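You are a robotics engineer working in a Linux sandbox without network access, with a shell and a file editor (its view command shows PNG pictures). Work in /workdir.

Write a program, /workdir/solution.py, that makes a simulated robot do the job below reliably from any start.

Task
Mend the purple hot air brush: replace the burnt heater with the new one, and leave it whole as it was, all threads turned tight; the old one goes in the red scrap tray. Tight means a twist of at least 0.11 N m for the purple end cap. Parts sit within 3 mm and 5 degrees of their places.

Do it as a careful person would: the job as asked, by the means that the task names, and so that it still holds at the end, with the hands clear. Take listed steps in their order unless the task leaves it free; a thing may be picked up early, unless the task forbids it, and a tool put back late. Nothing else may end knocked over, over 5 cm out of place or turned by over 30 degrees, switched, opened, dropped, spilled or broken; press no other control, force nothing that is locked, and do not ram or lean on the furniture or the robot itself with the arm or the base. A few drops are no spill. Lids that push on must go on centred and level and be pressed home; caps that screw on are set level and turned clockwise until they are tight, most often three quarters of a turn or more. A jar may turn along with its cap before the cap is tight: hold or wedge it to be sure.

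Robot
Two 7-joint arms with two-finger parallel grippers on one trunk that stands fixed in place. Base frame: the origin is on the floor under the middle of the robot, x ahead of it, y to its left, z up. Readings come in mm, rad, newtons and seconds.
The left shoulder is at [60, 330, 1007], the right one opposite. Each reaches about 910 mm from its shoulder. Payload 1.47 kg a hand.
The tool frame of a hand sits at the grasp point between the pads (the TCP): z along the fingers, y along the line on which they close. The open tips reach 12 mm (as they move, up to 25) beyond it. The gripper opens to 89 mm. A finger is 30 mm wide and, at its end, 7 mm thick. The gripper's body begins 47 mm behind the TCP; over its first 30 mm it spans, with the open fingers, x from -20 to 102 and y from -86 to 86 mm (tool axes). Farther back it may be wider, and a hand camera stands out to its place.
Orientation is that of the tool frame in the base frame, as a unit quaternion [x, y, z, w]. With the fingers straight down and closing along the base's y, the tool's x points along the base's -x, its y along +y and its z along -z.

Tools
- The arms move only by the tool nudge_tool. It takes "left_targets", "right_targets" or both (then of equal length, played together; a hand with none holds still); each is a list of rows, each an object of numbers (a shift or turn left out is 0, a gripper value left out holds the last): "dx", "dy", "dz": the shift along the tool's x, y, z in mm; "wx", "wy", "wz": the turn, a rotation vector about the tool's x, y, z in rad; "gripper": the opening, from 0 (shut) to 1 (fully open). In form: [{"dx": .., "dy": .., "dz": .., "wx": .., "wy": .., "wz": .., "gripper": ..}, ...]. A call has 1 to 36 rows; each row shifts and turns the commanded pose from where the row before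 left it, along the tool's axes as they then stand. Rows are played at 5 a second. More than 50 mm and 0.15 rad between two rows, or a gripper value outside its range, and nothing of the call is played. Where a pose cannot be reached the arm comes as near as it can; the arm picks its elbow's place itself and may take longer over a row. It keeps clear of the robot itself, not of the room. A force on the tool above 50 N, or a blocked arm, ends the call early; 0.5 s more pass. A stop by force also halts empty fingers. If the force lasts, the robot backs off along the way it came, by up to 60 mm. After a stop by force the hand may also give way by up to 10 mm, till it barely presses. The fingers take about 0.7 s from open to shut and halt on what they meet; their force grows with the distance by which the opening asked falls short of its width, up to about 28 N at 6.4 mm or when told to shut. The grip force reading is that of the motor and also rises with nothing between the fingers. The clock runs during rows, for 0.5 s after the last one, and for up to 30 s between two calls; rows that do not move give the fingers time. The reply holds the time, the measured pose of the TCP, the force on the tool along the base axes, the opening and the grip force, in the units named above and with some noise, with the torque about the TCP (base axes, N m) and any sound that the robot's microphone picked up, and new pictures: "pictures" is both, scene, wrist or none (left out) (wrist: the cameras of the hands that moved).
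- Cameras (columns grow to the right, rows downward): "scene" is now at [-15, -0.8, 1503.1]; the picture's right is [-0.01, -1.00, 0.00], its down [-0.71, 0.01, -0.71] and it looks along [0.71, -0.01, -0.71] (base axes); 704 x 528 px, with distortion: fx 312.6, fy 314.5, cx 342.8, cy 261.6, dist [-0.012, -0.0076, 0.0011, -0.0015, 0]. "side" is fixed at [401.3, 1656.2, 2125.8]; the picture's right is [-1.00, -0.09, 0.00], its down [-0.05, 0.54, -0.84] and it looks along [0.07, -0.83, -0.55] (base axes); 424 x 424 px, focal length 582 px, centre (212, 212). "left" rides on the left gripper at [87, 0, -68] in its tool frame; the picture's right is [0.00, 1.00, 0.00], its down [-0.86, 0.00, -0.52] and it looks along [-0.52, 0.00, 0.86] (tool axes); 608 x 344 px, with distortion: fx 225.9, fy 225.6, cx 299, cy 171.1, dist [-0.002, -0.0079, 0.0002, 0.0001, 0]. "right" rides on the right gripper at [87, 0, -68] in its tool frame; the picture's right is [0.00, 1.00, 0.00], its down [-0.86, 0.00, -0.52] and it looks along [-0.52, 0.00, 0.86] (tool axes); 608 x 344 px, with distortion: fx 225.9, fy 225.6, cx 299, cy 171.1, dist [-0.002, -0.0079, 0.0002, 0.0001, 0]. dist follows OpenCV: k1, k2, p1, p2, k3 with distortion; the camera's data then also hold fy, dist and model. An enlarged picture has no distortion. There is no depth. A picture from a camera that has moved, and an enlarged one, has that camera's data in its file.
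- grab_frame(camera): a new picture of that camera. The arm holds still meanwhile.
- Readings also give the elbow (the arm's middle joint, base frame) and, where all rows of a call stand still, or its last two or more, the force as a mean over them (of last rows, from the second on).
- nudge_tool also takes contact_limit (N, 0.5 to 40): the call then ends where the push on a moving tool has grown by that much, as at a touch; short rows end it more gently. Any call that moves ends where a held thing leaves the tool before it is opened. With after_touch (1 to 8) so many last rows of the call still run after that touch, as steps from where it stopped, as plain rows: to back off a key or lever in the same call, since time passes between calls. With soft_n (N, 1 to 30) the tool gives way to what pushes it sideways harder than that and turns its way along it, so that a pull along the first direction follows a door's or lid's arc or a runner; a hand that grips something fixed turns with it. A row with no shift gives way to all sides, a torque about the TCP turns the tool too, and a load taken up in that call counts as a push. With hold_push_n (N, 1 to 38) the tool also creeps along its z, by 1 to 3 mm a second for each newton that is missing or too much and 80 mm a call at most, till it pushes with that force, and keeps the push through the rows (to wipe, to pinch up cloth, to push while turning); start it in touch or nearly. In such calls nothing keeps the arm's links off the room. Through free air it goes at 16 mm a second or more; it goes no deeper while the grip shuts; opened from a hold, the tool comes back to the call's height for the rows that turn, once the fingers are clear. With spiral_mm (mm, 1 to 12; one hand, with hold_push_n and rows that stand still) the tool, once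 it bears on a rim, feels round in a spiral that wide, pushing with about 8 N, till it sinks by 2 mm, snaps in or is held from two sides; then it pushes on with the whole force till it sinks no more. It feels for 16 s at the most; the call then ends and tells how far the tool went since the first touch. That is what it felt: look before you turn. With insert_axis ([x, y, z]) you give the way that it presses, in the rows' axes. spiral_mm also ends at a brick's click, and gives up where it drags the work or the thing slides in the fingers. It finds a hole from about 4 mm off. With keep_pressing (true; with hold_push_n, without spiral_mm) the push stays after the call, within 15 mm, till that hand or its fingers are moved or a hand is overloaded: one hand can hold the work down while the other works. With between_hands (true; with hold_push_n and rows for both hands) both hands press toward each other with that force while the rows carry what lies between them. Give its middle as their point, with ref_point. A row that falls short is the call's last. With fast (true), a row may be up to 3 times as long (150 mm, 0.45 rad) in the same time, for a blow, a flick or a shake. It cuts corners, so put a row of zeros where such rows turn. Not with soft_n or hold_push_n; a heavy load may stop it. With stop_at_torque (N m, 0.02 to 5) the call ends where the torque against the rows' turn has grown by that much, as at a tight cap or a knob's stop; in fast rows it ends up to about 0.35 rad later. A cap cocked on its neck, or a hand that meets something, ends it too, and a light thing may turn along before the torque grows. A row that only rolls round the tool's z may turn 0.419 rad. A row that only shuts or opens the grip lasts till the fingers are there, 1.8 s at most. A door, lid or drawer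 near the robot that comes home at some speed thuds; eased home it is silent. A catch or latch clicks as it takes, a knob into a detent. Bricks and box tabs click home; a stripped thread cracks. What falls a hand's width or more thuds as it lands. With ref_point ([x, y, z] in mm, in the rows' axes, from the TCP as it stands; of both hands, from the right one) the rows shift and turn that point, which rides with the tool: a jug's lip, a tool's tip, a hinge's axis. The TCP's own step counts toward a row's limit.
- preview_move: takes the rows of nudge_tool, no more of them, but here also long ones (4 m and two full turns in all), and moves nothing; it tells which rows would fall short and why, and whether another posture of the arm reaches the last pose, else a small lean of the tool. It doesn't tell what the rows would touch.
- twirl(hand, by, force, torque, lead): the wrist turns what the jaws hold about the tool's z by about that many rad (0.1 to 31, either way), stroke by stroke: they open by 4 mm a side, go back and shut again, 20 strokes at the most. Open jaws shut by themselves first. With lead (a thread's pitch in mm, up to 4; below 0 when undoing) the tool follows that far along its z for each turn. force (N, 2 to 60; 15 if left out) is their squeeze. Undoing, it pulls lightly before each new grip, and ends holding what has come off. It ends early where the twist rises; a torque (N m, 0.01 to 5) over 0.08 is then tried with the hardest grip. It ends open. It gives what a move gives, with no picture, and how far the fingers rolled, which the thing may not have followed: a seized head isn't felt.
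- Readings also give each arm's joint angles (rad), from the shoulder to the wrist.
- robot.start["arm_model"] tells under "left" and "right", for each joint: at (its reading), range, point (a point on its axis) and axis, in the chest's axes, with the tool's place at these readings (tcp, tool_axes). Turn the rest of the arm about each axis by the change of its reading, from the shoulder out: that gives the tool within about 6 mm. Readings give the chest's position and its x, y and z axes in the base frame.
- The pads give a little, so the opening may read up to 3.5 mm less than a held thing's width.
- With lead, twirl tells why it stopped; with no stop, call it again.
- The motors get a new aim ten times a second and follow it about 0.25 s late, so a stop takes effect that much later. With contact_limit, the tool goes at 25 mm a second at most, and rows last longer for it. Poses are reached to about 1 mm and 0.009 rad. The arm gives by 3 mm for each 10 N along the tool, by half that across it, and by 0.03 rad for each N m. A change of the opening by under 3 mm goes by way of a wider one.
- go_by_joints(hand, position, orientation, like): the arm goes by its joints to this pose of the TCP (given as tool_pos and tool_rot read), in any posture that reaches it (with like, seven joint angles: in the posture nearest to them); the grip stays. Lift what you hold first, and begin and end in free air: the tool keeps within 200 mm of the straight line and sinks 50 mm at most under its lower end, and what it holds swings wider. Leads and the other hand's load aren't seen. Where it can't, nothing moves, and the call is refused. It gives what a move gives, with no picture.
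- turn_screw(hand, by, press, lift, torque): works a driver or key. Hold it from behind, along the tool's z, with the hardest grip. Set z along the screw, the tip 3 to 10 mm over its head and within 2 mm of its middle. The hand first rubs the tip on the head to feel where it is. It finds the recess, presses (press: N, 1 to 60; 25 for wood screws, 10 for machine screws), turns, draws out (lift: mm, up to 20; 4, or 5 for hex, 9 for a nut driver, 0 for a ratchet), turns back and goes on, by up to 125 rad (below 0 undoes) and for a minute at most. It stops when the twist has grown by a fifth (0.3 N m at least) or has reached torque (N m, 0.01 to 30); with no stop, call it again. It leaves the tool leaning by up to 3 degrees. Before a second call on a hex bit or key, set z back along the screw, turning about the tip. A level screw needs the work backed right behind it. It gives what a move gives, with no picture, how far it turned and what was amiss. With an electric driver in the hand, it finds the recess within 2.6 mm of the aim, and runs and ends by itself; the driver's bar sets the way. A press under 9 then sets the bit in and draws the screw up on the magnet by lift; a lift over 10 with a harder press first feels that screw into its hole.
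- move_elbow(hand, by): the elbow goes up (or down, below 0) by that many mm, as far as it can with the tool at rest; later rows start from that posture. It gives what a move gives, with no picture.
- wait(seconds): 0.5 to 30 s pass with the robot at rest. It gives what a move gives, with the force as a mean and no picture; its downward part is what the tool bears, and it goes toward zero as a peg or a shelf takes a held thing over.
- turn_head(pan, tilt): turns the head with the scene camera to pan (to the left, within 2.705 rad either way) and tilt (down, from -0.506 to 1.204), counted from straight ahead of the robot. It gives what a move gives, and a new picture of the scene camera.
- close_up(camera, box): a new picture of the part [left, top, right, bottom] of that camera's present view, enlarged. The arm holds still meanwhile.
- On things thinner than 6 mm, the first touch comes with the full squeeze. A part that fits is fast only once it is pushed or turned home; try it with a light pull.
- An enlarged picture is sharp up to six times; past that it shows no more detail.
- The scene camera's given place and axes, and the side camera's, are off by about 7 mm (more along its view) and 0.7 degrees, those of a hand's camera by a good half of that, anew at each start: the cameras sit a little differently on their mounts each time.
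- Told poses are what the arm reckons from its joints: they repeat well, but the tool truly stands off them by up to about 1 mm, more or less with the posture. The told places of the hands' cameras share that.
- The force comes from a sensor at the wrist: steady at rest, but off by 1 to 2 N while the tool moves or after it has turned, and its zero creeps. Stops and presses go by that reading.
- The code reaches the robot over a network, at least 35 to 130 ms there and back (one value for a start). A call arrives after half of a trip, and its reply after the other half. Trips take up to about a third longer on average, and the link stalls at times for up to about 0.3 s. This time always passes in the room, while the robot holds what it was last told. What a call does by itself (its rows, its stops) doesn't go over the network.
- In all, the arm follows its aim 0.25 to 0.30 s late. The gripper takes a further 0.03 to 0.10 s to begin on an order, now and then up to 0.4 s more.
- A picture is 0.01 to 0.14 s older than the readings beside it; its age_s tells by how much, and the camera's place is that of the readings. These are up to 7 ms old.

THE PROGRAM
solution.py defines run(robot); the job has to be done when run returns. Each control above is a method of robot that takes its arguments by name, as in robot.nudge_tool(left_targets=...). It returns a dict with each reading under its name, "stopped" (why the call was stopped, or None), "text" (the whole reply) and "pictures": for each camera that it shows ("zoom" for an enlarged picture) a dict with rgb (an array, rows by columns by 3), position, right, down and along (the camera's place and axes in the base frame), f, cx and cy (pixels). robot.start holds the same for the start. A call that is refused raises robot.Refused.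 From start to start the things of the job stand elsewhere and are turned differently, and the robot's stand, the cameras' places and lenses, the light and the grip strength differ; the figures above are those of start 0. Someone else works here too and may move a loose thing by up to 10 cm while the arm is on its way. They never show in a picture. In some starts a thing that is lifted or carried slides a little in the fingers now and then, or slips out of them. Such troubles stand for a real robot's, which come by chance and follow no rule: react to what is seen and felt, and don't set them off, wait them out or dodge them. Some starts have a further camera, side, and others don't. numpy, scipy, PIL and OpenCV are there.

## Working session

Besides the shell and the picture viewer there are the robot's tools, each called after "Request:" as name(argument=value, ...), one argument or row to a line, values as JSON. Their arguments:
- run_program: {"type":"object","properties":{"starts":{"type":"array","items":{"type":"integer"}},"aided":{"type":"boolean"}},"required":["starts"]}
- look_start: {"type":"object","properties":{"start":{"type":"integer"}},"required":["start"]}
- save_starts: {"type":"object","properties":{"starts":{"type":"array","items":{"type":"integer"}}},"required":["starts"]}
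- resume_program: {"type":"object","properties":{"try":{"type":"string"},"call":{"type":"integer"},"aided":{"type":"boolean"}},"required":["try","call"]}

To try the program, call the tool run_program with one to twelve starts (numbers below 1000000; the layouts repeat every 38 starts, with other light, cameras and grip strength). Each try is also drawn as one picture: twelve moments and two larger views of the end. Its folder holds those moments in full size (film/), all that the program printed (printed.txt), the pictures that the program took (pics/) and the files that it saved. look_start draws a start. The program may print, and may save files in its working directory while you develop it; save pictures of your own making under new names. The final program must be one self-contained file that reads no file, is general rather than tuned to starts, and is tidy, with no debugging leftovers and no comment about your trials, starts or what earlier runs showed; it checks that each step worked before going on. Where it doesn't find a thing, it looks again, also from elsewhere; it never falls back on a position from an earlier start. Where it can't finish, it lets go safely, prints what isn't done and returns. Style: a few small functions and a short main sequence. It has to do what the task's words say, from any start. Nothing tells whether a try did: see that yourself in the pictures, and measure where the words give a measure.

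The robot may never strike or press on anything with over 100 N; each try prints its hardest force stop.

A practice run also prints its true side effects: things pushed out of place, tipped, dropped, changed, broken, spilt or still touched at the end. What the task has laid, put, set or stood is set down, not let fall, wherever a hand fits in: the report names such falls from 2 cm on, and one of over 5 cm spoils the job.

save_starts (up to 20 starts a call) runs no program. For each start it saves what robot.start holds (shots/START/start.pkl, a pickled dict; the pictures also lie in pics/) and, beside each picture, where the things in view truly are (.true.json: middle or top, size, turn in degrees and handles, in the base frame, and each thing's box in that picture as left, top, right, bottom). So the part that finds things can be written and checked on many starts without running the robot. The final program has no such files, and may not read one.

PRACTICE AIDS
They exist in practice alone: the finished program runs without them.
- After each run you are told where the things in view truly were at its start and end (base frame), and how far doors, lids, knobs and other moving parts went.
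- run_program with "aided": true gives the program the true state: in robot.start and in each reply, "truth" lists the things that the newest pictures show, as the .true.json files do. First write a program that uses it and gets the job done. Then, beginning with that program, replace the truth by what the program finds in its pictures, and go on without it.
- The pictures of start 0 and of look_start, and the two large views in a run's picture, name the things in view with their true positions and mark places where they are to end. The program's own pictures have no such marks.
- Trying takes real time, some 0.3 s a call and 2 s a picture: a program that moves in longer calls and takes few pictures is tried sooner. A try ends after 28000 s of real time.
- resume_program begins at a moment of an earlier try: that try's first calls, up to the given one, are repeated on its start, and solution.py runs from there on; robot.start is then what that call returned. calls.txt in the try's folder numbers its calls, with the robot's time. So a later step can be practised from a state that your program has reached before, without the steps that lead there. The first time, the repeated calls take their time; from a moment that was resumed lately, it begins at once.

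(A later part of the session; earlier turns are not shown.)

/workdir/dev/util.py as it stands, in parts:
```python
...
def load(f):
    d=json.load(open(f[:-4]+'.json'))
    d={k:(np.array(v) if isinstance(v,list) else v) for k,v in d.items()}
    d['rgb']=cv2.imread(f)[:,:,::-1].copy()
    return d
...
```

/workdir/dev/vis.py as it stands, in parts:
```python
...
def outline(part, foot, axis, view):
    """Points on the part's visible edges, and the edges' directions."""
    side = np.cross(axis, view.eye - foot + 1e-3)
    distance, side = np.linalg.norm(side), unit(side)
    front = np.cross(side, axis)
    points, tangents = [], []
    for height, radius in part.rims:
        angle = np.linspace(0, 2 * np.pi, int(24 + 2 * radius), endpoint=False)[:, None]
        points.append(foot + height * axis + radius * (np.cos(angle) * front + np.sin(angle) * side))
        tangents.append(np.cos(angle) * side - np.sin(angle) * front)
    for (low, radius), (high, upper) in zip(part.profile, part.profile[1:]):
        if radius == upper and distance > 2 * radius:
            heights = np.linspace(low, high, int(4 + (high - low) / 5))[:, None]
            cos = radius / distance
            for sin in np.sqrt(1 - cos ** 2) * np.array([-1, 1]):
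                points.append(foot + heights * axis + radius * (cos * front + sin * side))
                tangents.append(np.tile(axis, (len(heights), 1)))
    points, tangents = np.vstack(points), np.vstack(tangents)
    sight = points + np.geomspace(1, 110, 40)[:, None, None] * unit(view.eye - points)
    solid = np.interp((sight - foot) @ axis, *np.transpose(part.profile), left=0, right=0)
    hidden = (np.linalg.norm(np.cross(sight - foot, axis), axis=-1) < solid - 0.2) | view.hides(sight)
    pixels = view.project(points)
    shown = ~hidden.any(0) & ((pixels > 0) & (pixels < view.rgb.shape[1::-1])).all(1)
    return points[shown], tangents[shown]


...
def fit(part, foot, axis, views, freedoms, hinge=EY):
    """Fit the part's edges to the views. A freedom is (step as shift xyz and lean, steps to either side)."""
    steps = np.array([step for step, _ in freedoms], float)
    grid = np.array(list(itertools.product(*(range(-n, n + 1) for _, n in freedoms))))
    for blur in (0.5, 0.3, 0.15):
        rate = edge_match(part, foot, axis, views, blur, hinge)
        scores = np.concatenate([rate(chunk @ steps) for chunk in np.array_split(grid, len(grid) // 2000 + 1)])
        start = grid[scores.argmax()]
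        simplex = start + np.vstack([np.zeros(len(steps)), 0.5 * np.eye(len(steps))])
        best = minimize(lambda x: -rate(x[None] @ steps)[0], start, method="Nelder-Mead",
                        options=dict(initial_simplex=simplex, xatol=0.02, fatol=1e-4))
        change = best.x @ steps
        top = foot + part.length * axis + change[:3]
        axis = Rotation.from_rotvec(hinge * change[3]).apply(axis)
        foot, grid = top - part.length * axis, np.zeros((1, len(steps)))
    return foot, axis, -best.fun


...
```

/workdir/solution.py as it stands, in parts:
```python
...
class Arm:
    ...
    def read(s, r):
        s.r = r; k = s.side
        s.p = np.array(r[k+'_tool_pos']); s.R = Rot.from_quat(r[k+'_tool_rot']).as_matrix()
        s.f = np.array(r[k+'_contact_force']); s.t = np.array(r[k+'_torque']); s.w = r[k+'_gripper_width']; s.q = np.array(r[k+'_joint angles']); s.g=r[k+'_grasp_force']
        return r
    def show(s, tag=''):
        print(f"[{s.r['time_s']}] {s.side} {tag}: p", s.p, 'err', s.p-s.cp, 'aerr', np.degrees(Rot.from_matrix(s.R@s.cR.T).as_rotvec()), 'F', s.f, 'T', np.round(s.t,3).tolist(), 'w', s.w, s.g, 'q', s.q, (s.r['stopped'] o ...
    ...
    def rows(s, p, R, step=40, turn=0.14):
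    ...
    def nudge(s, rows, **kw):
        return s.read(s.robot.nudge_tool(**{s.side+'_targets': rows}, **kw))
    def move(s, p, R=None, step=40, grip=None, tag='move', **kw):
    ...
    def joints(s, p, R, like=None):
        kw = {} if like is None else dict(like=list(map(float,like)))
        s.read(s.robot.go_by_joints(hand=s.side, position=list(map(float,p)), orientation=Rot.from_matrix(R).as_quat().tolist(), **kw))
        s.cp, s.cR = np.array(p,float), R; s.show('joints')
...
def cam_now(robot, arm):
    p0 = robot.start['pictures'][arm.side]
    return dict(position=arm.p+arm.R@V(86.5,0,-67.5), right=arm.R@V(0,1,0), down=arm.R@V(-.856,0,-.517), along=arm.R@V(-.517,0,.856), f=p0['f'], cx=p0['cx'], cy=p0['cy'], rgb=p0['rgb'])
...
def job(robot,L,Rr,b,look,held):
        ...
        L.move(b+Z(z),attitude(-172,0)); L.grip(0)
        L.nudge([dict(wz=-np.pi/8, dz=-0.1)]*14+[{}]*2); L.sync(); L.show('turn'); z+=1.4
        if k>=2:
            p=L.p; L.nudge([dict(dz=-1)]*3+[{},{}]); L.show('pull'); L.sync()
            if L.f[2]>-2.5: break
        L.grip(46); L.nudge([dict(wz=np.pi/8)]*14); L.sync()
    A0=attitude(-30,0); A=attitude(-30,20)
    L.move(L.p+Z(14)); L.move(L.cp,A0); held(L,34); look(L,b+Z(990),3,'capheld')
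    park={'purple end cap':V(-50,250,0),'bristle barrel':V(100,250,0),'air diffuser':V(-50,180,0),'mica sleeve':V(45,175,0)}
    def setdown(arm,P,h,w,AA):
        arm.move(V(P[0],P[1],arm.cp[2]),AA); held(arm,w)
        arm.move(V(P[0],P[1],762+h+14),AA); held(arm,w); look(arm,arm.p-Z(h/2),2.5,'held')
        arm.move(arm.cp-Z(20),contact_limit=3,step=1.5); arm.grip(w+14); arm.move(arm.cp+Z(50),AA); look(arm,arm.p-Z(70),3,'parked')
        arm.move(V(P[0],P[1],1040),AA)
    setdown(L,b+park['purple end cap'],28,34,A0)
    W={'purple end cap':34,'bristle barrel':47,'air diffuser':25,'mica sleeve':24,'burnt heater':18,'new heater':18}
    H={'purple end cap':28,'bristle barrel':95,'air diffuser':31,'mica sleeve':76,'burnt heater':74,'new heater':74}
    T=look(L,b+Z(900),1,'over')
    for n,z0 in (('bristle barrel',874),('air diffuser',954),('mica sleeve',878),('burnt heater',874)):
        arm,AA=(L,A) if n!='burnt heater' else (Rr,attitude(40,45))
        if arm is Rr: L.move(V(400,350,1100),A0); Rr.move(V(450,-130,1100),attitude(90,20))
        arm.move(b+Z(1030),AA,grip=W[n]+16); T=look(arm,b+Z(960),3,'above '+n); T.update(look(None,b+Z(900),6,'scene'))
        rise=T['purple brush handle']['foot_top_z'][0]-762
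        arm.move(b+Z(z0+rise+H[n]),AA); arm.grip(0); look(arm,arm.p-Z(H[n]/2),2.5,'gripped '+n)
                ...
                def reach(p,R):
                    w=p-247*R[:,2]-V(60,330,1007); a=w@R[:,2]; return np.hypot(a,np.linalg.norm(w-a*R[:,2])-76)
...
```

```bash
cd /workdir && cat > dev/main.py <<'E'
"""Replace the burnt heater of a hot air brush that stands in its holder on a green mat.

Heater, mica sleeve, air diffuser and bristle barrel are threaded on a rod and held by the end cap.
Lengths are in mm and angles in degrees. A part's place is its foot, the middle of its lower end.
A hand's pose is (x, y, z, heading, tilt): the fingers point down and lean by tilt toward the
heading, which is the side of the hand that carries the camera.
"""
import itertools
from contextlib import suppress
from dataclasses import dataclass, replace

import cv2
import numpy as np
from scipy import ndimage
from scipy.optimize import least_squares, minimize
from scipy.spatial.transform import Rotation

EX, EY, UP = np.eye(3)
RISE, TURN = np.eye(5)[2:4]

MAT, TRAY_FLOOR, TRAY_RIM, THREAD = 762, 766, 792, 974  # heights over the floor
PITCH = 0.8     # of the cap's thread
TIGHT = 0.16    # N m on the cap, with a margin over the 0.11 asked for
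MARGIN = 20     # that a travelling hand keeps from things
SLACK = 16      # by which the fingers open wider than a part
TRIES = 5

# Colours as the least and greatest hue, saturation and value; hues run from -40 to 320.
GREEN = (115, 0.14, 0.2), (195, 1, 1)
RED = (-20, 0.42, 0.2), (13, 1, 1)
PURPLE = (230, 0.14, 0.12), (305, 1, 1)
ORANGE = (10, 0.45, 0.25), (42, 1, 1)
TAN = (25, 0.12, 0.1), (90, 0.5, 1)
WHITE = (-40, 0, 0.4), (320, 0.22, 1)
DARK = (-40, 0, 0), (320, 1, 0.38)


class Setback(Exception):
    """A step did not work; it may be tried again."""


def require(condition, complaint):
    if not condition:
        raise Setback(complaint)


@dataclass(eq=False)
class Part:
    """A round part; heights count from its foot."""
    name: str
    profile: list       # (height, radius) along its outside
    rims: list          # (height, radius) of the circles that show as edges
    colour: tuple
    match: float        # least edge match at which it counts as seen
    width: float = 0    # between the fingers
    seat: float = 0     # its foot on the brush, over the lower end of the rod's thread

    @property
    def length(self):
        return self.profile[-1][0]


CAP = Part("end cap", [(0, 16.9), (18, 16.9), (25, 13.9)],
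           [(0, 16.9), (19, 16.5), (25, 13.9)], PURPLE, 0.28, width=34, seat=2.5)
BARREL = Part("bristle barrel", [(0, 17.55), (100, 17.55)],
              [(0, 17.55), (100, 17.55), (100, 3.15)], DARK, 0.22, width=47, seat=-100)
DIFFUSER = Part("air diffuser", [(0, 13.05), (9, 13.05), (15, 10.2)],
                [(0, 13.05), (9, 13.05), (15, 10.2), (15, 3.15)], ORANGE, 0.33, width=26, seat=-20)
SLEEVE = Part("mica sleeve", [(0, 12.45), (76, 12.45)],
              [(0, 12.45), (76, 12.45), (76, 11.05)], TAN, 0.33, width=24, seat=-96)
HEATER = Part("new heater", [(0, 13.35), (4, 13.35), (4.1, 9.2), (66, 9.2), (76, 5.5)],
              [(0, 13.35), (4, 13.35), (76, 5.5), (76, 3.15)], WHITE, 0.33, width=19, seat=-100)
BURNT = replace(HEATER, name="burnt heater", colour=DARK, match=0.25)
TIP = Part("rod's thread", [(0.7, 2.45), (7, 2.45), (8, 1.45)],
           [(0.7, 2.45), (7, 2.45), (8, 1.45)], WHITE, 0.28)


# Seeing

def unit(vectors):
    return vectors / np.linalg.norm(vectors, axis=-1, keepdims=True)


def grid(low, high, step, height):
    """Level points between two corners, in rows along x and columns along y."""
    x, y = np.mgrid[low[0]:high[0]:step, low[1]:high[1]:step]
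    return np.dstack([x, y, np.full(x.shape, float(height))])


class View:
    """A picture with its camera."""

    def __init__(self, picture, mount_error):
        told = np.array([picture[key] for key in ("right", "down", "along")])
        self.eye = picture["position"] + mount_error[:3] @ told
        self.axes = Rotation.from_rotvec(mount_error[3:]).as_matrix() @ told
        self.picture, self.rgb, self.f = picture, picture["rgb"], picture["f"]
        self.size = np.array(self.rgb.shape[1::-1])

    def project(self, points):
        local = (points - self.eye) @ self.axes.T
        return (self.picture["cx"], self.picture["cy"]) + self.f * local[..., :2] / np.maximum(local[..., 2:], 1)

    def covers(self, points):
        pixels = self.project(points)
        return ((pixels > 0) & (pixels < self.size)).all(-1)

    def sample(self, image, points):
        """An image's values at a two-dimensional array of points."""
        return cv2.remap(image, self.project(points).astype(np.float32), None, cv2.INTER_LINEAR)

    def mask(self, colour):
        hsv = cv2.cvtColor(cv2.blur(self.rgb, (3, 3)).astype(np.float32) / 255, cv2.COLOR_RGB2HSV)
        hsv[..., 0] = (hsv[..., 0] + 40) % 360 - 40
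        return ((hsv >= colour[0]) & (hsv <= colour[1])).all(2).astype(np.float32)

    def edges(self, point, blur):
        """The products gx gx, gx gy and gy gy of the colour gradients, blurred by so many mm at the point."""
        blur = max(0.8, blur * self.f / np.linalg.norm(point - self.eye))
        image = cv2.GaussianBlur(np.log(self.rgb.astype(np.float32) + 25), None, blur)
        gx, gy = (cv2.Sobel(image, -1, *order, scale=0.31 * blur) for order in ((1, 0), (0, 1)))
        return np.dstack([(gx * gx).sum(2), (gx * gy).sum(2), (gy * gy).sum(2)])


def outline(part, foot, axis, view):
    """Points on the part's visible edges, and the edges' directions."""
    side = np.cross(axis, view.eye - foot + 1e-3)
    distance, side = np.linalg.norm(side), unit(side)
    front = np.cross(side, axis)
    points, tangents = [], []
    for height, radius in part.rims:
        angle = np.linspace(0, 2 * np.pi, int(24 + 2 * radius), endpoint=False)[:, None]
        points.append(foot + height * axis + radius * (np.cos(angle) * front + np.sin(angle) * side))
        tangents.append(np.cos(angle) * side - np.sin(angle) * front)
    for (low, radius), (high, upper) in zip(part.profile, part.profile[1:]):
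        if radius == upper and distance > 2 * radius:
            heights = np.linspace(low, high, int(4 + (high - low) / 5))[:, None]
            cos = radius / distance
            for sin in np.sqrt(1 - cos ** 2) * np.array([-1, 1]):
                points.append(foot + heights * axis + radius * (cos * front + sin * side))
                tangents.append(np.tile(axis, (len(heights), 1)))
    points, tangents = np.vstack(points), np.vstack(tangents)
    sight = points - foot + np.geomspace(1, 110, 40)[:, None, None] * unit(view.eye - points)
    solid = np.interp(sight @ axis, *np.transpose(part.profile), left=0, right=0)
    shown = (np.linalg.norm(np.cross(sight, axis), axis=-1) > solid - 0.2).all(0)
    return points[shown], tangents[shown]


def edge_match(part, foot, axis, view, edges, hinge=EY):
    """A function that rates changes of the part's pose (a shift, and a lean in rad about its top) from 0 to 1."""
    points, tangents = outline(part, foot, axis, view)
    tx, ty = unit(view.project(points + 0.1 * tangents) - view.project(points)).T
    normals = np.stack([ty * ty, -2 * tx * ty, tx * tx], 1)
    swing = np.cross(hinge, points - foot - part.length * axis)

    def rate(changes):
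        g = view.sample(edges, points + changes[:, None, :3] + changes[:, None, 3:] * swing)
        across = np.abs((g * normals).sum(-1))
        edge = np.maximum(0, np.sqrt(across) - 1.5 * np.sqrt(np.abs(g[..., 0] + g[..., 2] - across)))
        return (edge / (edge + 0.15)).mean(1)
    return rate


def shift(direction, step, span):
    """A freedom for fit: one step as a change of pose, and how many to try either way."""
    return [*(step * direction), 0], int(span / step)


def fit(part, foot, axis, views, freedoms, hinge=EY):
    """Fit the part's edges to the views; gives its foot, its axis and the match."""
    steps = np.array([step for step, _ in freedoms], float)
    trials = np.array(list(itertools.product(*(range(-n, n + 1) for _, n in freedoms))))
    for blur in (0.5, 0.3, 0.15):
        top = foot + part.length * axis
        rates = [edge_match(part, foot, axis, view, view.edges(top, blur), hinge) for view in views]

        def match(counts):
            return np.mean([rate(counts @ steps) for rate in rates], axis=0)
        scores = np.concatenate([match(chunk) for chunk in np.array_split(trials, len(trials) // 2000 + 1)])
        simplex = trials[scores.argmax()] + 0.5 * np.eye(len(steps) + 1, len(steps), -1)
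        best = minimize(lambda counts: -match(counts[None])[0], simplex[0], method="Nelder-Mead",
                        options=dict(initial_simplex=simplex, xatol=0.02, fatol=1e-4))
        change = best.x @ steps
        axis = Rotation.from_rotvec(hinge * change[3]).apply(axis)
        foot, trials = top + change[:3] - part.length * axis, np.zeros((1, len(steps)))
    return foot, axis, -best.fun


def see(part, foot, views, spread, rise=0):
    """The foot of the upright part, within spread sideways and rise in height of a guess, or None."""
    freedoms = [shift(EX, 1, spread), shift(EY, 1, spread)]
    if rise:
        freedoms.append(shift(UP, 1 if len(views) > 1 else 3, rise))
    foot, _, match = fit(part, foot, UP, views, freedoms)
    return foot if match > part.match else None


def scan(part, view, low, high):
    """The few places on the mat where a wide view looks most like the standing part."""
    edges, mask, found = view.edges(low, 0.5), view.mask(part.colour), []
    changes = np.array([(x, y, 0, 0) for x in range(-20, 20, 2) for y in range(-20, 20, 2)], float)
    inside = np.array([part.length * share * UP + part.width / 3 * side
                       for share in (0.4, 0.6, 0.8, 1) for side in (EX, EY, -EX, -EY)])
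    for tile in grid(low - 20, high + 50, 40, MAT).reshape(-1, 3):
        if view.covers(tile + inside).all():
            scores = edge_match(part, tile, UP, view, edges)(changes)
            foot = tile + changes[scores.argmax(), :3]
            coloured = view.sample(mask, foot + inside[None]).mean()
            if coloured > 0.3:
                found.append((scores.max() + 0.1 * coloured, foot))
    return [foot for score, foot in sorted(found, key=lambda pair: -pair[0])[:4] if score > 0.3]


def largest_patch(view, colour, cells):
    """Which of the cells belong to the largest patch of that colour."""
    labels, _ = ndimage.label(ndimage.binary_opening(view.sample(view.mask(colour), cells) > 0.5))
    return labels == 1 + np.bincount(labels.ravel(), minlength=2)[1:].argmax()


class Camera:
    def __init__(self, robot, name):
        self.robot, self.name = robot, name
        self.told = robot.start["pictures"][name]
        self.mount_error = np.zeros(6)

    def look(self, points, margin):
        """A close-up of the points, with so many mm around them."""
        view, points = View(self.told, self.mount_error), np.reshape(points, (-1, 3))
        pixels = view.project(points)
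        extent = np.ptp(pixels, axis=0) + 2 * margin * view.f / np.linalg.norm(points - view.eye, axis=1).min()
        size = view.size * np.clip((extent / view.size).max(), 1 / 6, 1)
        corner = np.clip((pixels.min(0) + pixels.max(0) - size) / 2, 0, view.size - size)
        reply = self.robot.close_up(camera=self.name, box=[int(edge) for edge in (*corner, *(corner + size))])
        return View(reply["pictures"]["zoom"], self.mount_error)

    def look_at(self, part, foot, spread):
        return self.look([foot, foot + part.length * UP], part.width / 2 + spread)

    def find(self, part, foot, spread, rise=0):
        return see(part, foot, [self.look_at(part, foot, spread + 4)], spread, rise)

    def calibrate(self, views, cap, doubt):
        """Learn how the camera sits on its mount from views of the cap, known to within doubt; gives its foot."""
        feet = [see(CAP, cap, [view], 30, 12) for view in views]
        seen = [(view.picture, view.axes @ (foot + 15 * UP - view.eye))
                for view, foot in zip(views, feet) if foot is not None]
        require(len(seen) > 0.7 * len(views), f"the {self.name} camera does not see the end cap")

        def misfit(guess):
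            terms = [(guess[:3] - cap) / (doubt, doubt, 0.3), guess[3:6] / 4, guess[6:] / 0.007]
            for picture, middle in seen:
                view, ray = View(picture, guess[3:]), unit(middle)
                error = view.axes @ (guess[:3] + 15 * UP - view.eye) - middle
                terms += [np.cross(error, ray) / 0.3, [error @ ray * 135 ** 2 / (middle @ middle)]]
            return np.concatenate(terms)
        best = least_squares(misfit, np.r_[cap, self.mount_error], loss="soft_l1", f_scale=2).x
        self.mount_error = best[3:]
        return best[:3]


# Moving

def attitude(poses):
    """The tool's axes at one pose or several."""
    heading, tilt = poses[..., 3], poses[..., 4]
    return Rotation.from_euler("xyz", np.stack([180 + 0 * tilt, -tilt, heading], -1), degrees=True).as_matrix()


def grasp_pose(part, foot, heading, tilt):
    """Where a hand holds the part by its upper end, with the fingertips above its foot."""
    fingertips = 25 * np.cos(np.radians(tilt)) + 15 * np.sin(np.radians(tilt))
    return np.r_[foot + max(part.length - 3, fingertips + 3) * UP, heading, tilt]


class Hand:
    POSTURE = [1.1, 0.5, -1.1, 1.5, 0.5, 1.3, 0.0]  # joint angles well away from their limits

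    def __init__(self, robot, side):
        self.robot, self.side = robot, side
        self.sign = 1 if side == "left" else -1
        self.shoulder = np.array([60, 330 * self.sign, 1007])
        self.home = np.array([320, 430 * self.sign, 1120, 0, 10.0])
        self.camera = Camera(robot, side)
        self.load = self.hold = None  # the part in the fingers; its foot and axis in the tool's frame
        self.origin = self.aim = self.tool(robot.start)
        self.read(robot.start)

    def tool(self, reply):
        return np.array(reply[self.side + "_tool_pos"]), Rotation.from_quat(reply[self.side + "_tool_rot"]).as_matrix()

    def read(self, reply):
        self.position, self.axes = self.tool(reply)
        self.width = reply[self.side + "_gripper_width"]
        self.lift = reply[self.side + "_contact_force"][2]
        self.twist = reply[self.side + "_torque"][2]
        self.roll = self.sign * np.degrees(reply[self.side + "_joint angles"][6])
        first, turn = self.robot.start["pictures"][self.side], self.axes @ self.origin[1].T
        self.camera.told = dict(first, position=self.position + turn @ (first["position"] - self.origin[0]),
                                **{key: turn @ first[key] for key in ("right", "down", "along")})
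        return reply

    def nudge(self, rows, **options):
        """Play rows; tells whether they ran to their end."""
        return not self.read(self.robot.nudge_tool(**{self.side + "_targets": rows}, **options))["stopped"]

    def azimuth(self, points):
        return np.degrees(np.arctan2(points[..., 1] - self.shoulder[1], points[..., 0] - self.shoulder[0]))

    @property
    def pose(self):
        """The commanded pose, its heading counted the way that the wrist has turned."""
        _, pitch, heading = Rotation.from_matrix(self.aim[1]).as_euler("xyz", degrees=True)
        turns = round((self.azimuth(self.position) + self.roll - heading) / 360)
        return np.r_[self.aim[0], heading + 360 * turns, -pitch]

    @property
    def foot(self):
        return self.position + self.axes @ self.hold[0]

    def move(self, goal, step=40, **options):
        """Go straight to a pose in rows of at most step; tells whether nothing stopped the hand."""
        change = goal - self.pose
        count = int(max(np.linalg.norm(change[:3]) / step, np.hypot(*change[3:]) / (20 if "fast" in options else 7)))
        rows, (position, axes) = [], self.aim
        for pose in np.linspace(self.pose, goal, count + 2)[1:]:
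            row = *((pose[:3] - position) @ axes), *Rotation.from_matrix(axes.T @ attitude(pose)).as_rotvec()
            rows.append(dict(zip(("dx", "dy", "dz", "wx", "wy", "wz"), map(float, row))))
            position, axes = pose[:3], attitude(pose)
        free = all(self.nudge(rows[first:first + 36], **options) for first in range(0, len(rows), 36))
        trust = 0.3 if free and np.linalg.norm(self.position - position) < 2 else 1
        self.aim = (position + trust * (self.position - position),
                    Rotation.from_matrix([axes, self.axes]).mean([1 - trust, trust]).as_matrix())
        return free

    def go(self, goal, step=40, **options):
        """Move, and make sure that the hand gets there."""
        for _ in range(2):
            require(self.move(goal, step, **options), f"the {self.side} hand was stopped on its way")
            if np.linalg.norm(self.position - goal[:3]) < 2:
                return
        require(np.linalg.norm(self.position - goal[:3]) < 6, f"the {self.side} hand fell short")

    def open(self, width):
        self.load = None
        self.nudge([dict(gripper=width / 89)])
        self.aim = self.position, self.axes

    def close_on(self, part, foot):
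        """Shut the fingers on the upright part."""
        self.nudge([dict(gripper=0)])
        if abs(self.width - part.width) > 4:
            self.open(part.width + SLACK)
            raise Setback(f"the fingers missed the {part.name}")
        self.load, self.hold = part, np.array([foot - self.position, UP]) @ self.axes * (1, 0, 1)

    def check_load(self):
        """See how the part sits in the fingers; it may have slid."""
        part, foot, axis, hinge = self.load, self.foot, self.axes @ self.hold[1], self.axes[:, 1]
        require(self.width > part.width - 5, f"the {part.name} slipped out of the fingers")
        views, ahead = [self.camera.look_at(part, foot, 14)], np.cross(hinge, axis)
        lean = [0, 0, 0, 1.5 / part.length], int(part.length / 7)
        kept = fit(part, foot, axis, views, [shift(hinge, 1, 1), shift(ahead, 1, 2)])
        slid = fit(part, foot, axis, views, [shift(hinge, 1, 0), shift(ahead, 1, 12), shift(axis, 3, 15), lean], hinge)
        foot, axis, _ = slid if slid[2] > kept[2] + 0.1 else kept
        self.hold = np.array([foot - self.position, axis]) @ self.axes * (1, 0, 1)

    def placing(self, foot, heading):
        """The pose that holds the load upright with its foot there."""
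        pose = np.r_[foot, heading, np.degrees(np.arctan2(self.hold[1, 0], -self.hold[1, 2]))]
        return pose - np.r_[attitude(pose) @ self.hold[0], 0, 0]

    def lower(self, by, push=3.5, step=1.5):
        """Go down slowly until something pushes back; tells whether it did."""
        return not self.move(self.pose - by * RISE, step, contact_limit=push)

    def feel_for_hole(self):
        self.move(self.pose + 2 * RISE)
        self.nudge([{}] * 3, hold_push_n=8, spiral_mm=5, insert_axis=(-UP @ self.axes).tolist())
        self.aim = self.position, self.axes

    def tug(self):
        """Pull lightly at the load and go back; tells whether it is held fast."""
        pose, before = self.pose, self.lift
        fast = not self.move(pose + 3.5 * RISE, 0.4, contact_limit=3) and self.lift < before - 1.5
        self.move(pose)
        return fast

    def reaches(self, poses):
        along = attitude(poses)[..., 2]
        wrist = poses[..., :3] - 247 * along - self.shoulder
        stretch = np.hypot((wrist * along).sum(-1), np.linalg.norm(np.cross(wrist, along), axis=-1) - 76)
        return (stretch < 643) & (np.abs(poses[..., 3] - self.azimuth(poses)) < 140)

    def balls(self, opening):
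        """Centres in the tool's frame and radii of balls that cover the hand and its load."""
        bars = [((x, -y, z), (x, y, z), radius) for x, y, z, radius in (
            (0, opening / 2, 11, 15), (0, opening / 2 + 12, -17, 16), (0, 36 + 0.38 * opening, -50, 18),  # fingers
            (3, 28, -72, 26), (0, 16, -105, 38), (-36, 15, -102, 22))]                                    # body
        bars += [((89, 0, -84), (86, 0, -108), 19), ((86, 0, -112), (30, 0, -112), 15),                   # camera
                 ((0, 0, -180), (0, 0, -260), 55)]                                                        # wrist
        if self.load:
            radius = max(self.load.width / 2, self.load.profile[0][1])
            bars.append(((1, radius) @ self.hold, (1, self.load.length) @ self.hold, radius))
        return np.vstack([np.linspace(a, b, 7) for a, b, _ in bars]), np.repeat([bar[2] for bar in bars], 7)


def route(start, goal, clearance):
    """Poses that lead from start to goal, as clear of things as those two allow."""
    ends = np.array([start, goal])
    gaps = clearance(ends)

    def free(a, b):
        poses = np.linspace(a, b, int(np.linalg.norm(b - a) / 8) + 2)
        wanted = (gaps + 0.1 * np.linalg.norm(poses[:, None] - ends, axis=2)).min(1)
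        return (clearance(poses) > np.minimum(wanted, MARGIN) - 2).all()

    require(gaps.min() > 2, "there is no room for the hand")
    if free(start, goal):
        return [goal]
    vias = np.random.default_rng(0).uniform(ends.min(0) - (150, 150, 0, 20, 0), ends.max(0) + (100, 150, 100, 20, 0), (800, 5))
    vias = vias[clearance(vias) > gaps.min().clip(max=MARGIN)]
    firsts, lasts = ([via for via in vias if free(end, via)] for end in ends)
    ways = np.reshape([(start, a, b, goal) for a in firsts for b in lasts], (-1, 4, 5))
    for way in ways[np.argsort(np.linalg.norm(np.diff(ways, axis=1), axis=2).sum(1))][:5000]:
        if free(way[1], way[2]):
            return way[2:] if (way[1] == way[2]).all() else way[1:]
    raise Setback("there is no clear way for the hand")


# The job

class Bench:
    """What is known of the bench, and the steps of the repair."""

    def __init__(self, robot):
        self.robot = robot
        self.hands = [Hand(robot, "left"), Hand(robot, "right")]
        self.head = Camera(robot, "scene")
        self.rod = None     # the lower end of the rod's thread
        self.mat = None     # its least and greatest corner
        self.feet = {}      # of the parts whose place is known

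    def hands_near(self, point):
        return sorted(self.hands, key=lambda hand: np.linalg.norm(point - hand.shoulder))

    @property
    def main(self):
        """The hand that does the fine work on the brush."""
        return self.hands_near(self.rod)[0]

    def seat(self, part):
        return self.rod + part.seat * UP

    def on_rod(self, foot):
        return np.linalg.norm((foot - self.rod)[:2]) < 15

    # Finding things

    def find_brush(self):
        """Look for a purple cap over a barrel that is not, a purple handle and the green mat."""
        cells = grid((380, -450), (900, 450), 3, 0)
        pan, tilt = self.robot.start["head pan, tilt"]
        for turn in (0, 0.4, -0.4):
            self.head.told = self.robot.turn_head(pan=pan + turn, tilt=tilt)["pictures"]["scene"]
            view = self.head.look([cells + MAT * UP, cells + (THREAD + 30) * UP], 0)
            purple, green = view.mask(PURPLE), view.mask(GREEN)
            probes = [(purple, y, THREAD + z) for y in (-9, 9) for z in (6, 14, 22, -130, -145)]
            probes += [(1 - purple, y, THREAD + z) for y, z in ((-28, 14), (28, 14), (0, 50), (0, -35), (0, -70))]
            probes += [(green, y, MAT) for y in (-70, -45, 45, 70)]
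            score = np.mean([view.sample(mask, cells + (0, y, z)) for mask, y, z in probes], axis=0)
            guess = cells.reshape(-1, 3)[ndimage.gaussian_filter(score, 1.5).argmax()] + THREAD * UP
            cap = self.head.find(CAP, guess, 20) if score.max() > 0.7 else None
            if cap is not None:
                return cap
        raise Setback("the brush is not in sight")

    def patch(self, colour, height):
        """Cells around the brush, and which of them the head sees in the largest patch of that colour."""
        cells = grid(self.rod - (170, 400, 0), self.rod + (270, 400, 0), 4, height)
        return cells, largest_patch(self.head.look(cells, 0), colour, cells)

    def find_tray(self):
        cells, red = self.patch(RED, (TRAY_FLOOR + TRAY_RIM) / 2)
        require(red.sum() > 400, "the scrap tray is not in sight")
        return np.r_[cv2.minEnclosingCircle(cells[red][:, :2].astype(np.float32))[0], TRAY_FLOOR]

    def free_spot(self, hand):
        """A bare place on the mat, near that hand's shoulder, with room for the hand around it."""
        cells, bare = self.patch(GREEN, MAT)
        room = [4 * ndimage.distance_transform_edt(bare), np.linalg.norm((cells - self.rod)[..., :2], axis=2) / 3]
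        room += [np.linalg.norm(cells - foot, axis=2) / 2 for foot in self.feet.values()]
        room += [np.abs(cells[..., 1] - corner[1]) / 1.4 for corner in self.mat]
        room = np.minimum(np.min(room, axis=0), 44).ravel()
        best = (room - 0.02 * np.linalg.norm(cells - hand.shoulder, axis=2).ravel()).argmax()
        require(room[best] > 28, "there is no free place on the mat")
        return cells.reshape(-1, 3)[best]

    def views_from(self, hand, position, attitudes, points, margin):
        """Close-ups from a position, at the attitudes (heading off the arm's line, tilt) or the nearest in reach."""
        hand.open(80)
        poses = np.array([np.r_[position, hand.azimuth(position) + turn, tilt]
                          for turn in range(-90, 91, 10) for tilt in range(0, 61, 5)])
        poses, views = poses[self.clearance(hand, poses) > 10], []
        require(len(poses), f"the {self.side_of(hand)} hand cannot get a view")
        for turn, tilt in attitudes:
            self.travel(hand, poses[(np.abs(poses[:, 3:] - (hand.azimuth(position) + turn, tilt)) @ (1, 1.5)).argmin()])
            views.append(hand.camera.look(points, margin))
        return views

    def sight_rod(self):
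        """Measure the rod's tip from two sides, for the brush may shift in its holder; gives the views."""
        views = self.views_from(self.main, self.rod + 72 * UP, [(0, 35), (0, 0)], [self.rod - 25 * UP, self.rod + 25 * UP], 21)
        rod = see(TIP, self.rod + UP, views, 6, 3)
        if rod is not None:
            self.feet.update({part: foot + rod - self.rod for part, foot in self.feet.items() if self.on_rod(foot)})
            self.rod = rod
        return views

    def find_on_rod(self, part):
        views = self.sight_rod()
        return see(part, self.seat(part) + 6 * UP, views, 4, 10)

    def search(self, part):
        """Look for a part from several places over the mat, then on the rod."""
        hand = self.main
        for offset in ((-120, -120), (-120, 150), (-180, 0)):
            position = self.rod + (*offset, 80)
            view, = self.views_from(hand, position, [(-hand.azimuth(position), 35)], self.mat, 100)
            guesses = [guess for guess in scan(part, view, *self.mat)
                       if all(np.linalg.norm((guess - foot)[:2]) > 20 for foot in (self.rod, *self.feet.values()))]
            fits = [fit(part, guess, UP, [hand.camera.look_at(part, guess, 10)], [shift(EX, 1, 6), shift(EY, 1, 6)])
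                    for guess in guesses]
            foot, _, match = max(fits, key=lambda found: found[2], default=(None, None, 0))
            if match > part.match + 0.1:
                return foot
        foot = self.find_on_rod(part)
        require(foot is not None, f"the {part.name} is not standing anywhere in sight")
        return foot

    def note(self, part, foot):
        """Keep where a part was seen, or forget its place if it was not."""
        self.feet.pop(part, None)
        require(foot is not None, f"the {part.name} is not where it should be")
        self.feet[part] = foot
        return foot

    # Getting about

    def clearance(self, hand, poses, grasping=None):
        """For each pose the least gap between the hand and the things around it; very low out of reach."""
        centres, radii = hand.balls(grasping.width + SLACK if grasping else hand.width)
        x, y, z = (poses[:, None, :3] + centres @ attitude(poses).transpose(0, 2, 1)).transpose(2, 0, 1)
        posts = [(self.rod + 8 * UP, 3), (self.rod - 100 * UP, 22), (self.rod - 170 * UP, 30)]  # rod, handle, holder
        posts += [(foot + part.length * UP, part.width / 2) for part, foot in self.feet.items() if part is not grasping]
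        gaps = [np.maximum(np.hypot(x - top[0], y - top[1]) - radius, z - top[2]) for top, radius in posts]
        low, high = self.mat[0] - 35, self.mat[1] + 35  # a wall stands behind the mat, and other things beside it
        gaps += [high[0] - x, np.max([np.minimum(y - low[1], high[1] - y), low[0] - x, z - MAT - 270], axis=0)]
        if not grasping:
            gaps.append(z - TRAY_RIM)
        return np.where(hand.reaches(poses), (np.min(gaps, axis=0) - radii).min(1), -1000)

    def above(self, hand, pose):
        """The pose raised until the hand and its load are clear."""
        lifts = np.arange(0, 180, 3)
        gaps = self.clearance(hand, pose + np.outer(lifts, RISE))
        return pose + lifts[(np.minimum(gaps, MARGIN) - 0.1 * lifts).argmax()] * RISE

    def travel(self, hand, goal):
        """Rise clear and go to where the goal lies straight below, with the other hand out of the way."""
        if goal is not hand.home:
            self.rest(next(other for other in self.hands if other is not hand))
        start = self.above(hand, hand.pose)
        if start[2] > hand.pose[2]:
            hand.go(start, 15)
        for pose in route(start, self.above(hand, goal), lambda poses: self.clearance(hand, poses)):
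            hand.go(pose)

    def rest(self, hand):
        if np.linalg.norm(hand.pose - hand.home) > 10:
            if self.mat is not None:
                self.travel(hand, hand.home)
            with suppress(self.robot.Refused):
                hand.read(self.robot.go_by_joints(hand=hand.side, position=hand.home[:3].tolist(), like=hand.POSTURE,
                                                  orientation=Rotation.from_matrix(attitude(hand.home)).as_quat().tolist()))
                hand.aim = hand.position, hand.axes
            hand.go(hand.home)

    def best_pose(self, hand, part, foot, pose_at):
        """The cost and pose of the best heading for handling the part there: roomy, and near the arm's line."""
        turns = np.arange(-150, 151, 10)
        poses = np.array([pose_at(hand.azimuth(self.rod) + turn) for turn in turns])
        if self.on_rod(foot):
            gaps, lift = np.full(len(poses), MARGIN), self.rod[2] + TIP.length - foot[2]
        else:
            gaps, lift = np.minimum(self.clearance(hand, poses, part), MARGIN), TRAY_RIM - MAT
        costs = 0.03 * np.abs(turns) + 0.15 * (MARGIN - gaps) ** 2
        costs[(gaps < 4) | ~hand.reaches(poses + (lift + MARGIN + 4) * RISE)] = np.inf
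        return costs.min(), poses[costs.argmin()]

    def choose_grasp(self, part, foot, target):
        """The hand and pose to take the part with, if possible such that it can be brought to the target."""
        usual, options = 20 if part.length > 30 else 0, []
        for (rank, hand), tilt in itertools.product(enumerate(self.hands_near(target)), range(0, usual + 31, 10)):
            cost, pose = self.best_pose(hand, part, foot, lambda heading: grasp_pose(part, foot, heading, tilt))
            onward, _ = self.best_pose(hand, part, target, lambda heading: grasp_pose(part, target, heading, tilt))
            options.append((cost + min(onward, 40) + 0.2 * abs(tilt - usual) + 12 * rank, hand, pose))
        cost, hand, pose = min(options, key=lambda option: option[0])
        require(cost < np.inf, f"no hand can get at the {part.name}")
        return hand, pose

    # Handling parts

    def pick(self, part, target):
        """Take hold of a part, on the rod or wherever it stands, and free it; gives the hand."""
        foot = self.feet[part] if part in self.feet else self.note(part, self.search(part))
        hand, pose = self.choose_grasp(part, foot, target)
        hand.open(part.width + SLACK)
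        self.travel(hand, pose)
        for height, spread in ((hand.pose[2] - pose[2], 8), (0, 5)):
            if not self.on_rod(foot):
                foot = self.note(part, hand.camera.find(part, foot, spread))
            if np.linalg.norm((foot - hand.position)[:2]) > 1:
                hand.go(grasp_pose(part, foot, *pose[3:]) + height * RISE, contact_limit=6)
            if height:
                hand.go(grasp_pose(part, foot, *pose[3:]), 4, contact_limit=6)
        hand.close_on(part, self.feet.pop(part))
        pose = hand.pose
        if not hand.move(pose + 8 * RISE, 1.5, contact_limit=12) and hand.lift < -8:
            hand.move(pose)
            self.let_go(hand)
            raise Setback(f"the {part.name} sticks")
        return hand

    def bring(self, hand, foot):
        """Carry the load until it hangs upright a little over that place."""
        cost, pose = self.best_pose(hand, hand.load, foot, lambda heading: hand.placing(foot, heading))
        require(cost < np.inf, f"the {hand.load.name} cannot be brought to its place in this grip")
        self.travel(hand, pose)
        height = hand.pose[2] - pose[2]
        hand.check_load()
        hand.go(hand.placing(foot + height * UP, pose[3]))
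        hand.move(hand.placing(foot + 8 * UP, pose[3]), 4, contact_limit=5)

    def let_go(self, hand):
        part, foot = hand.load, hand.foot
        hand.open(part.width + SLACK)
        self.feet[part] = foot
        hand.go(self.above(hand, hand.pose), 15)

    def set_down(self, hand, spot):
        part = hand.load
        self.bring(hand, spot)
        touched = hand.lower(25)
        require(touched and hand.foot[2] < spot[2] + 13, f"the {part.name} did not come to stand")
        self.let_go(hand)
        return self.note(part, hand.camera.find(part, spot, 12))

    def thread(self, hand):
        """Lower the load over the rod onto its seat, feeling for the hole where it catches."""
        part = hand.load
        seat = self.seat(part)[2]
        self.bring(hand, self.rod + TIP.length * UP)
        for _ in range(4):
            touched = hand.lower(hand.foot[2] - seat + 6, 4, 2)
            if hand.foot[2] > seat + 3:
                hand.check_load()
            if hand.foot[2] < seat + 3:
                require(touched, f"the {part.name} did not meet its seat")
                return
            hand.feel_for_hole()
        raise Setback(f"the {part.name} does not go onto the rod")

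    def stroke(self, hand):
        """The tilt and the two headings between which the hand can turn the cap."""
        for tilt in (0, 10, 20, 30):
            headings = [heading for heading in hand.azimuth(self.rod) + np.arange(-135, 136, 15)
                        if hand.reaches(grasp_pose(CAP, self.rod + 12 * UP, heading, tilt))]
            if len(headings) > 6:
                return tilt, headings[0], headings[-1]
        raise Setback("the end cap is out of reach")

    def turn_cap(self, direction, turn):
        """Grip the cap anew and turn(hand, pose) it, anticlockwise for direction 1, until that tells it is done."""
        hand, foot = self.main, self.feet[CAP]
        tilt, *ends = self.stroke(hand)
        first, last = ends[::direction]
        hand.open(CAP.width + SLACK)
        self.travel(hand, grasp_pose(CAP, foot, np.mean(ends), tilt + 10))
        hand.go(grasp_pose(CAP, foot + 4 * UP, np.mean(ends), tilt), 4, contact_limit=6)
        for _ in range(int(7 * 360 / np.ptp(ends))):
            foot = np.r_[foot[:2], self.note(CAP, hand.camera.find(CAP, foot, 4, 3))[2]]
            hand.go(grasp_pose(CAP, foot + 2 * UP, first, tilt), fast=True)
            hand.close_on(CAP, foot)
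            try:
                done = turn(hand, hand.pose + (last - first) * (TURN + PITCH / 360 * RISE))
            finally:
                hand.open(CAP.width + SLACK)
            if done:
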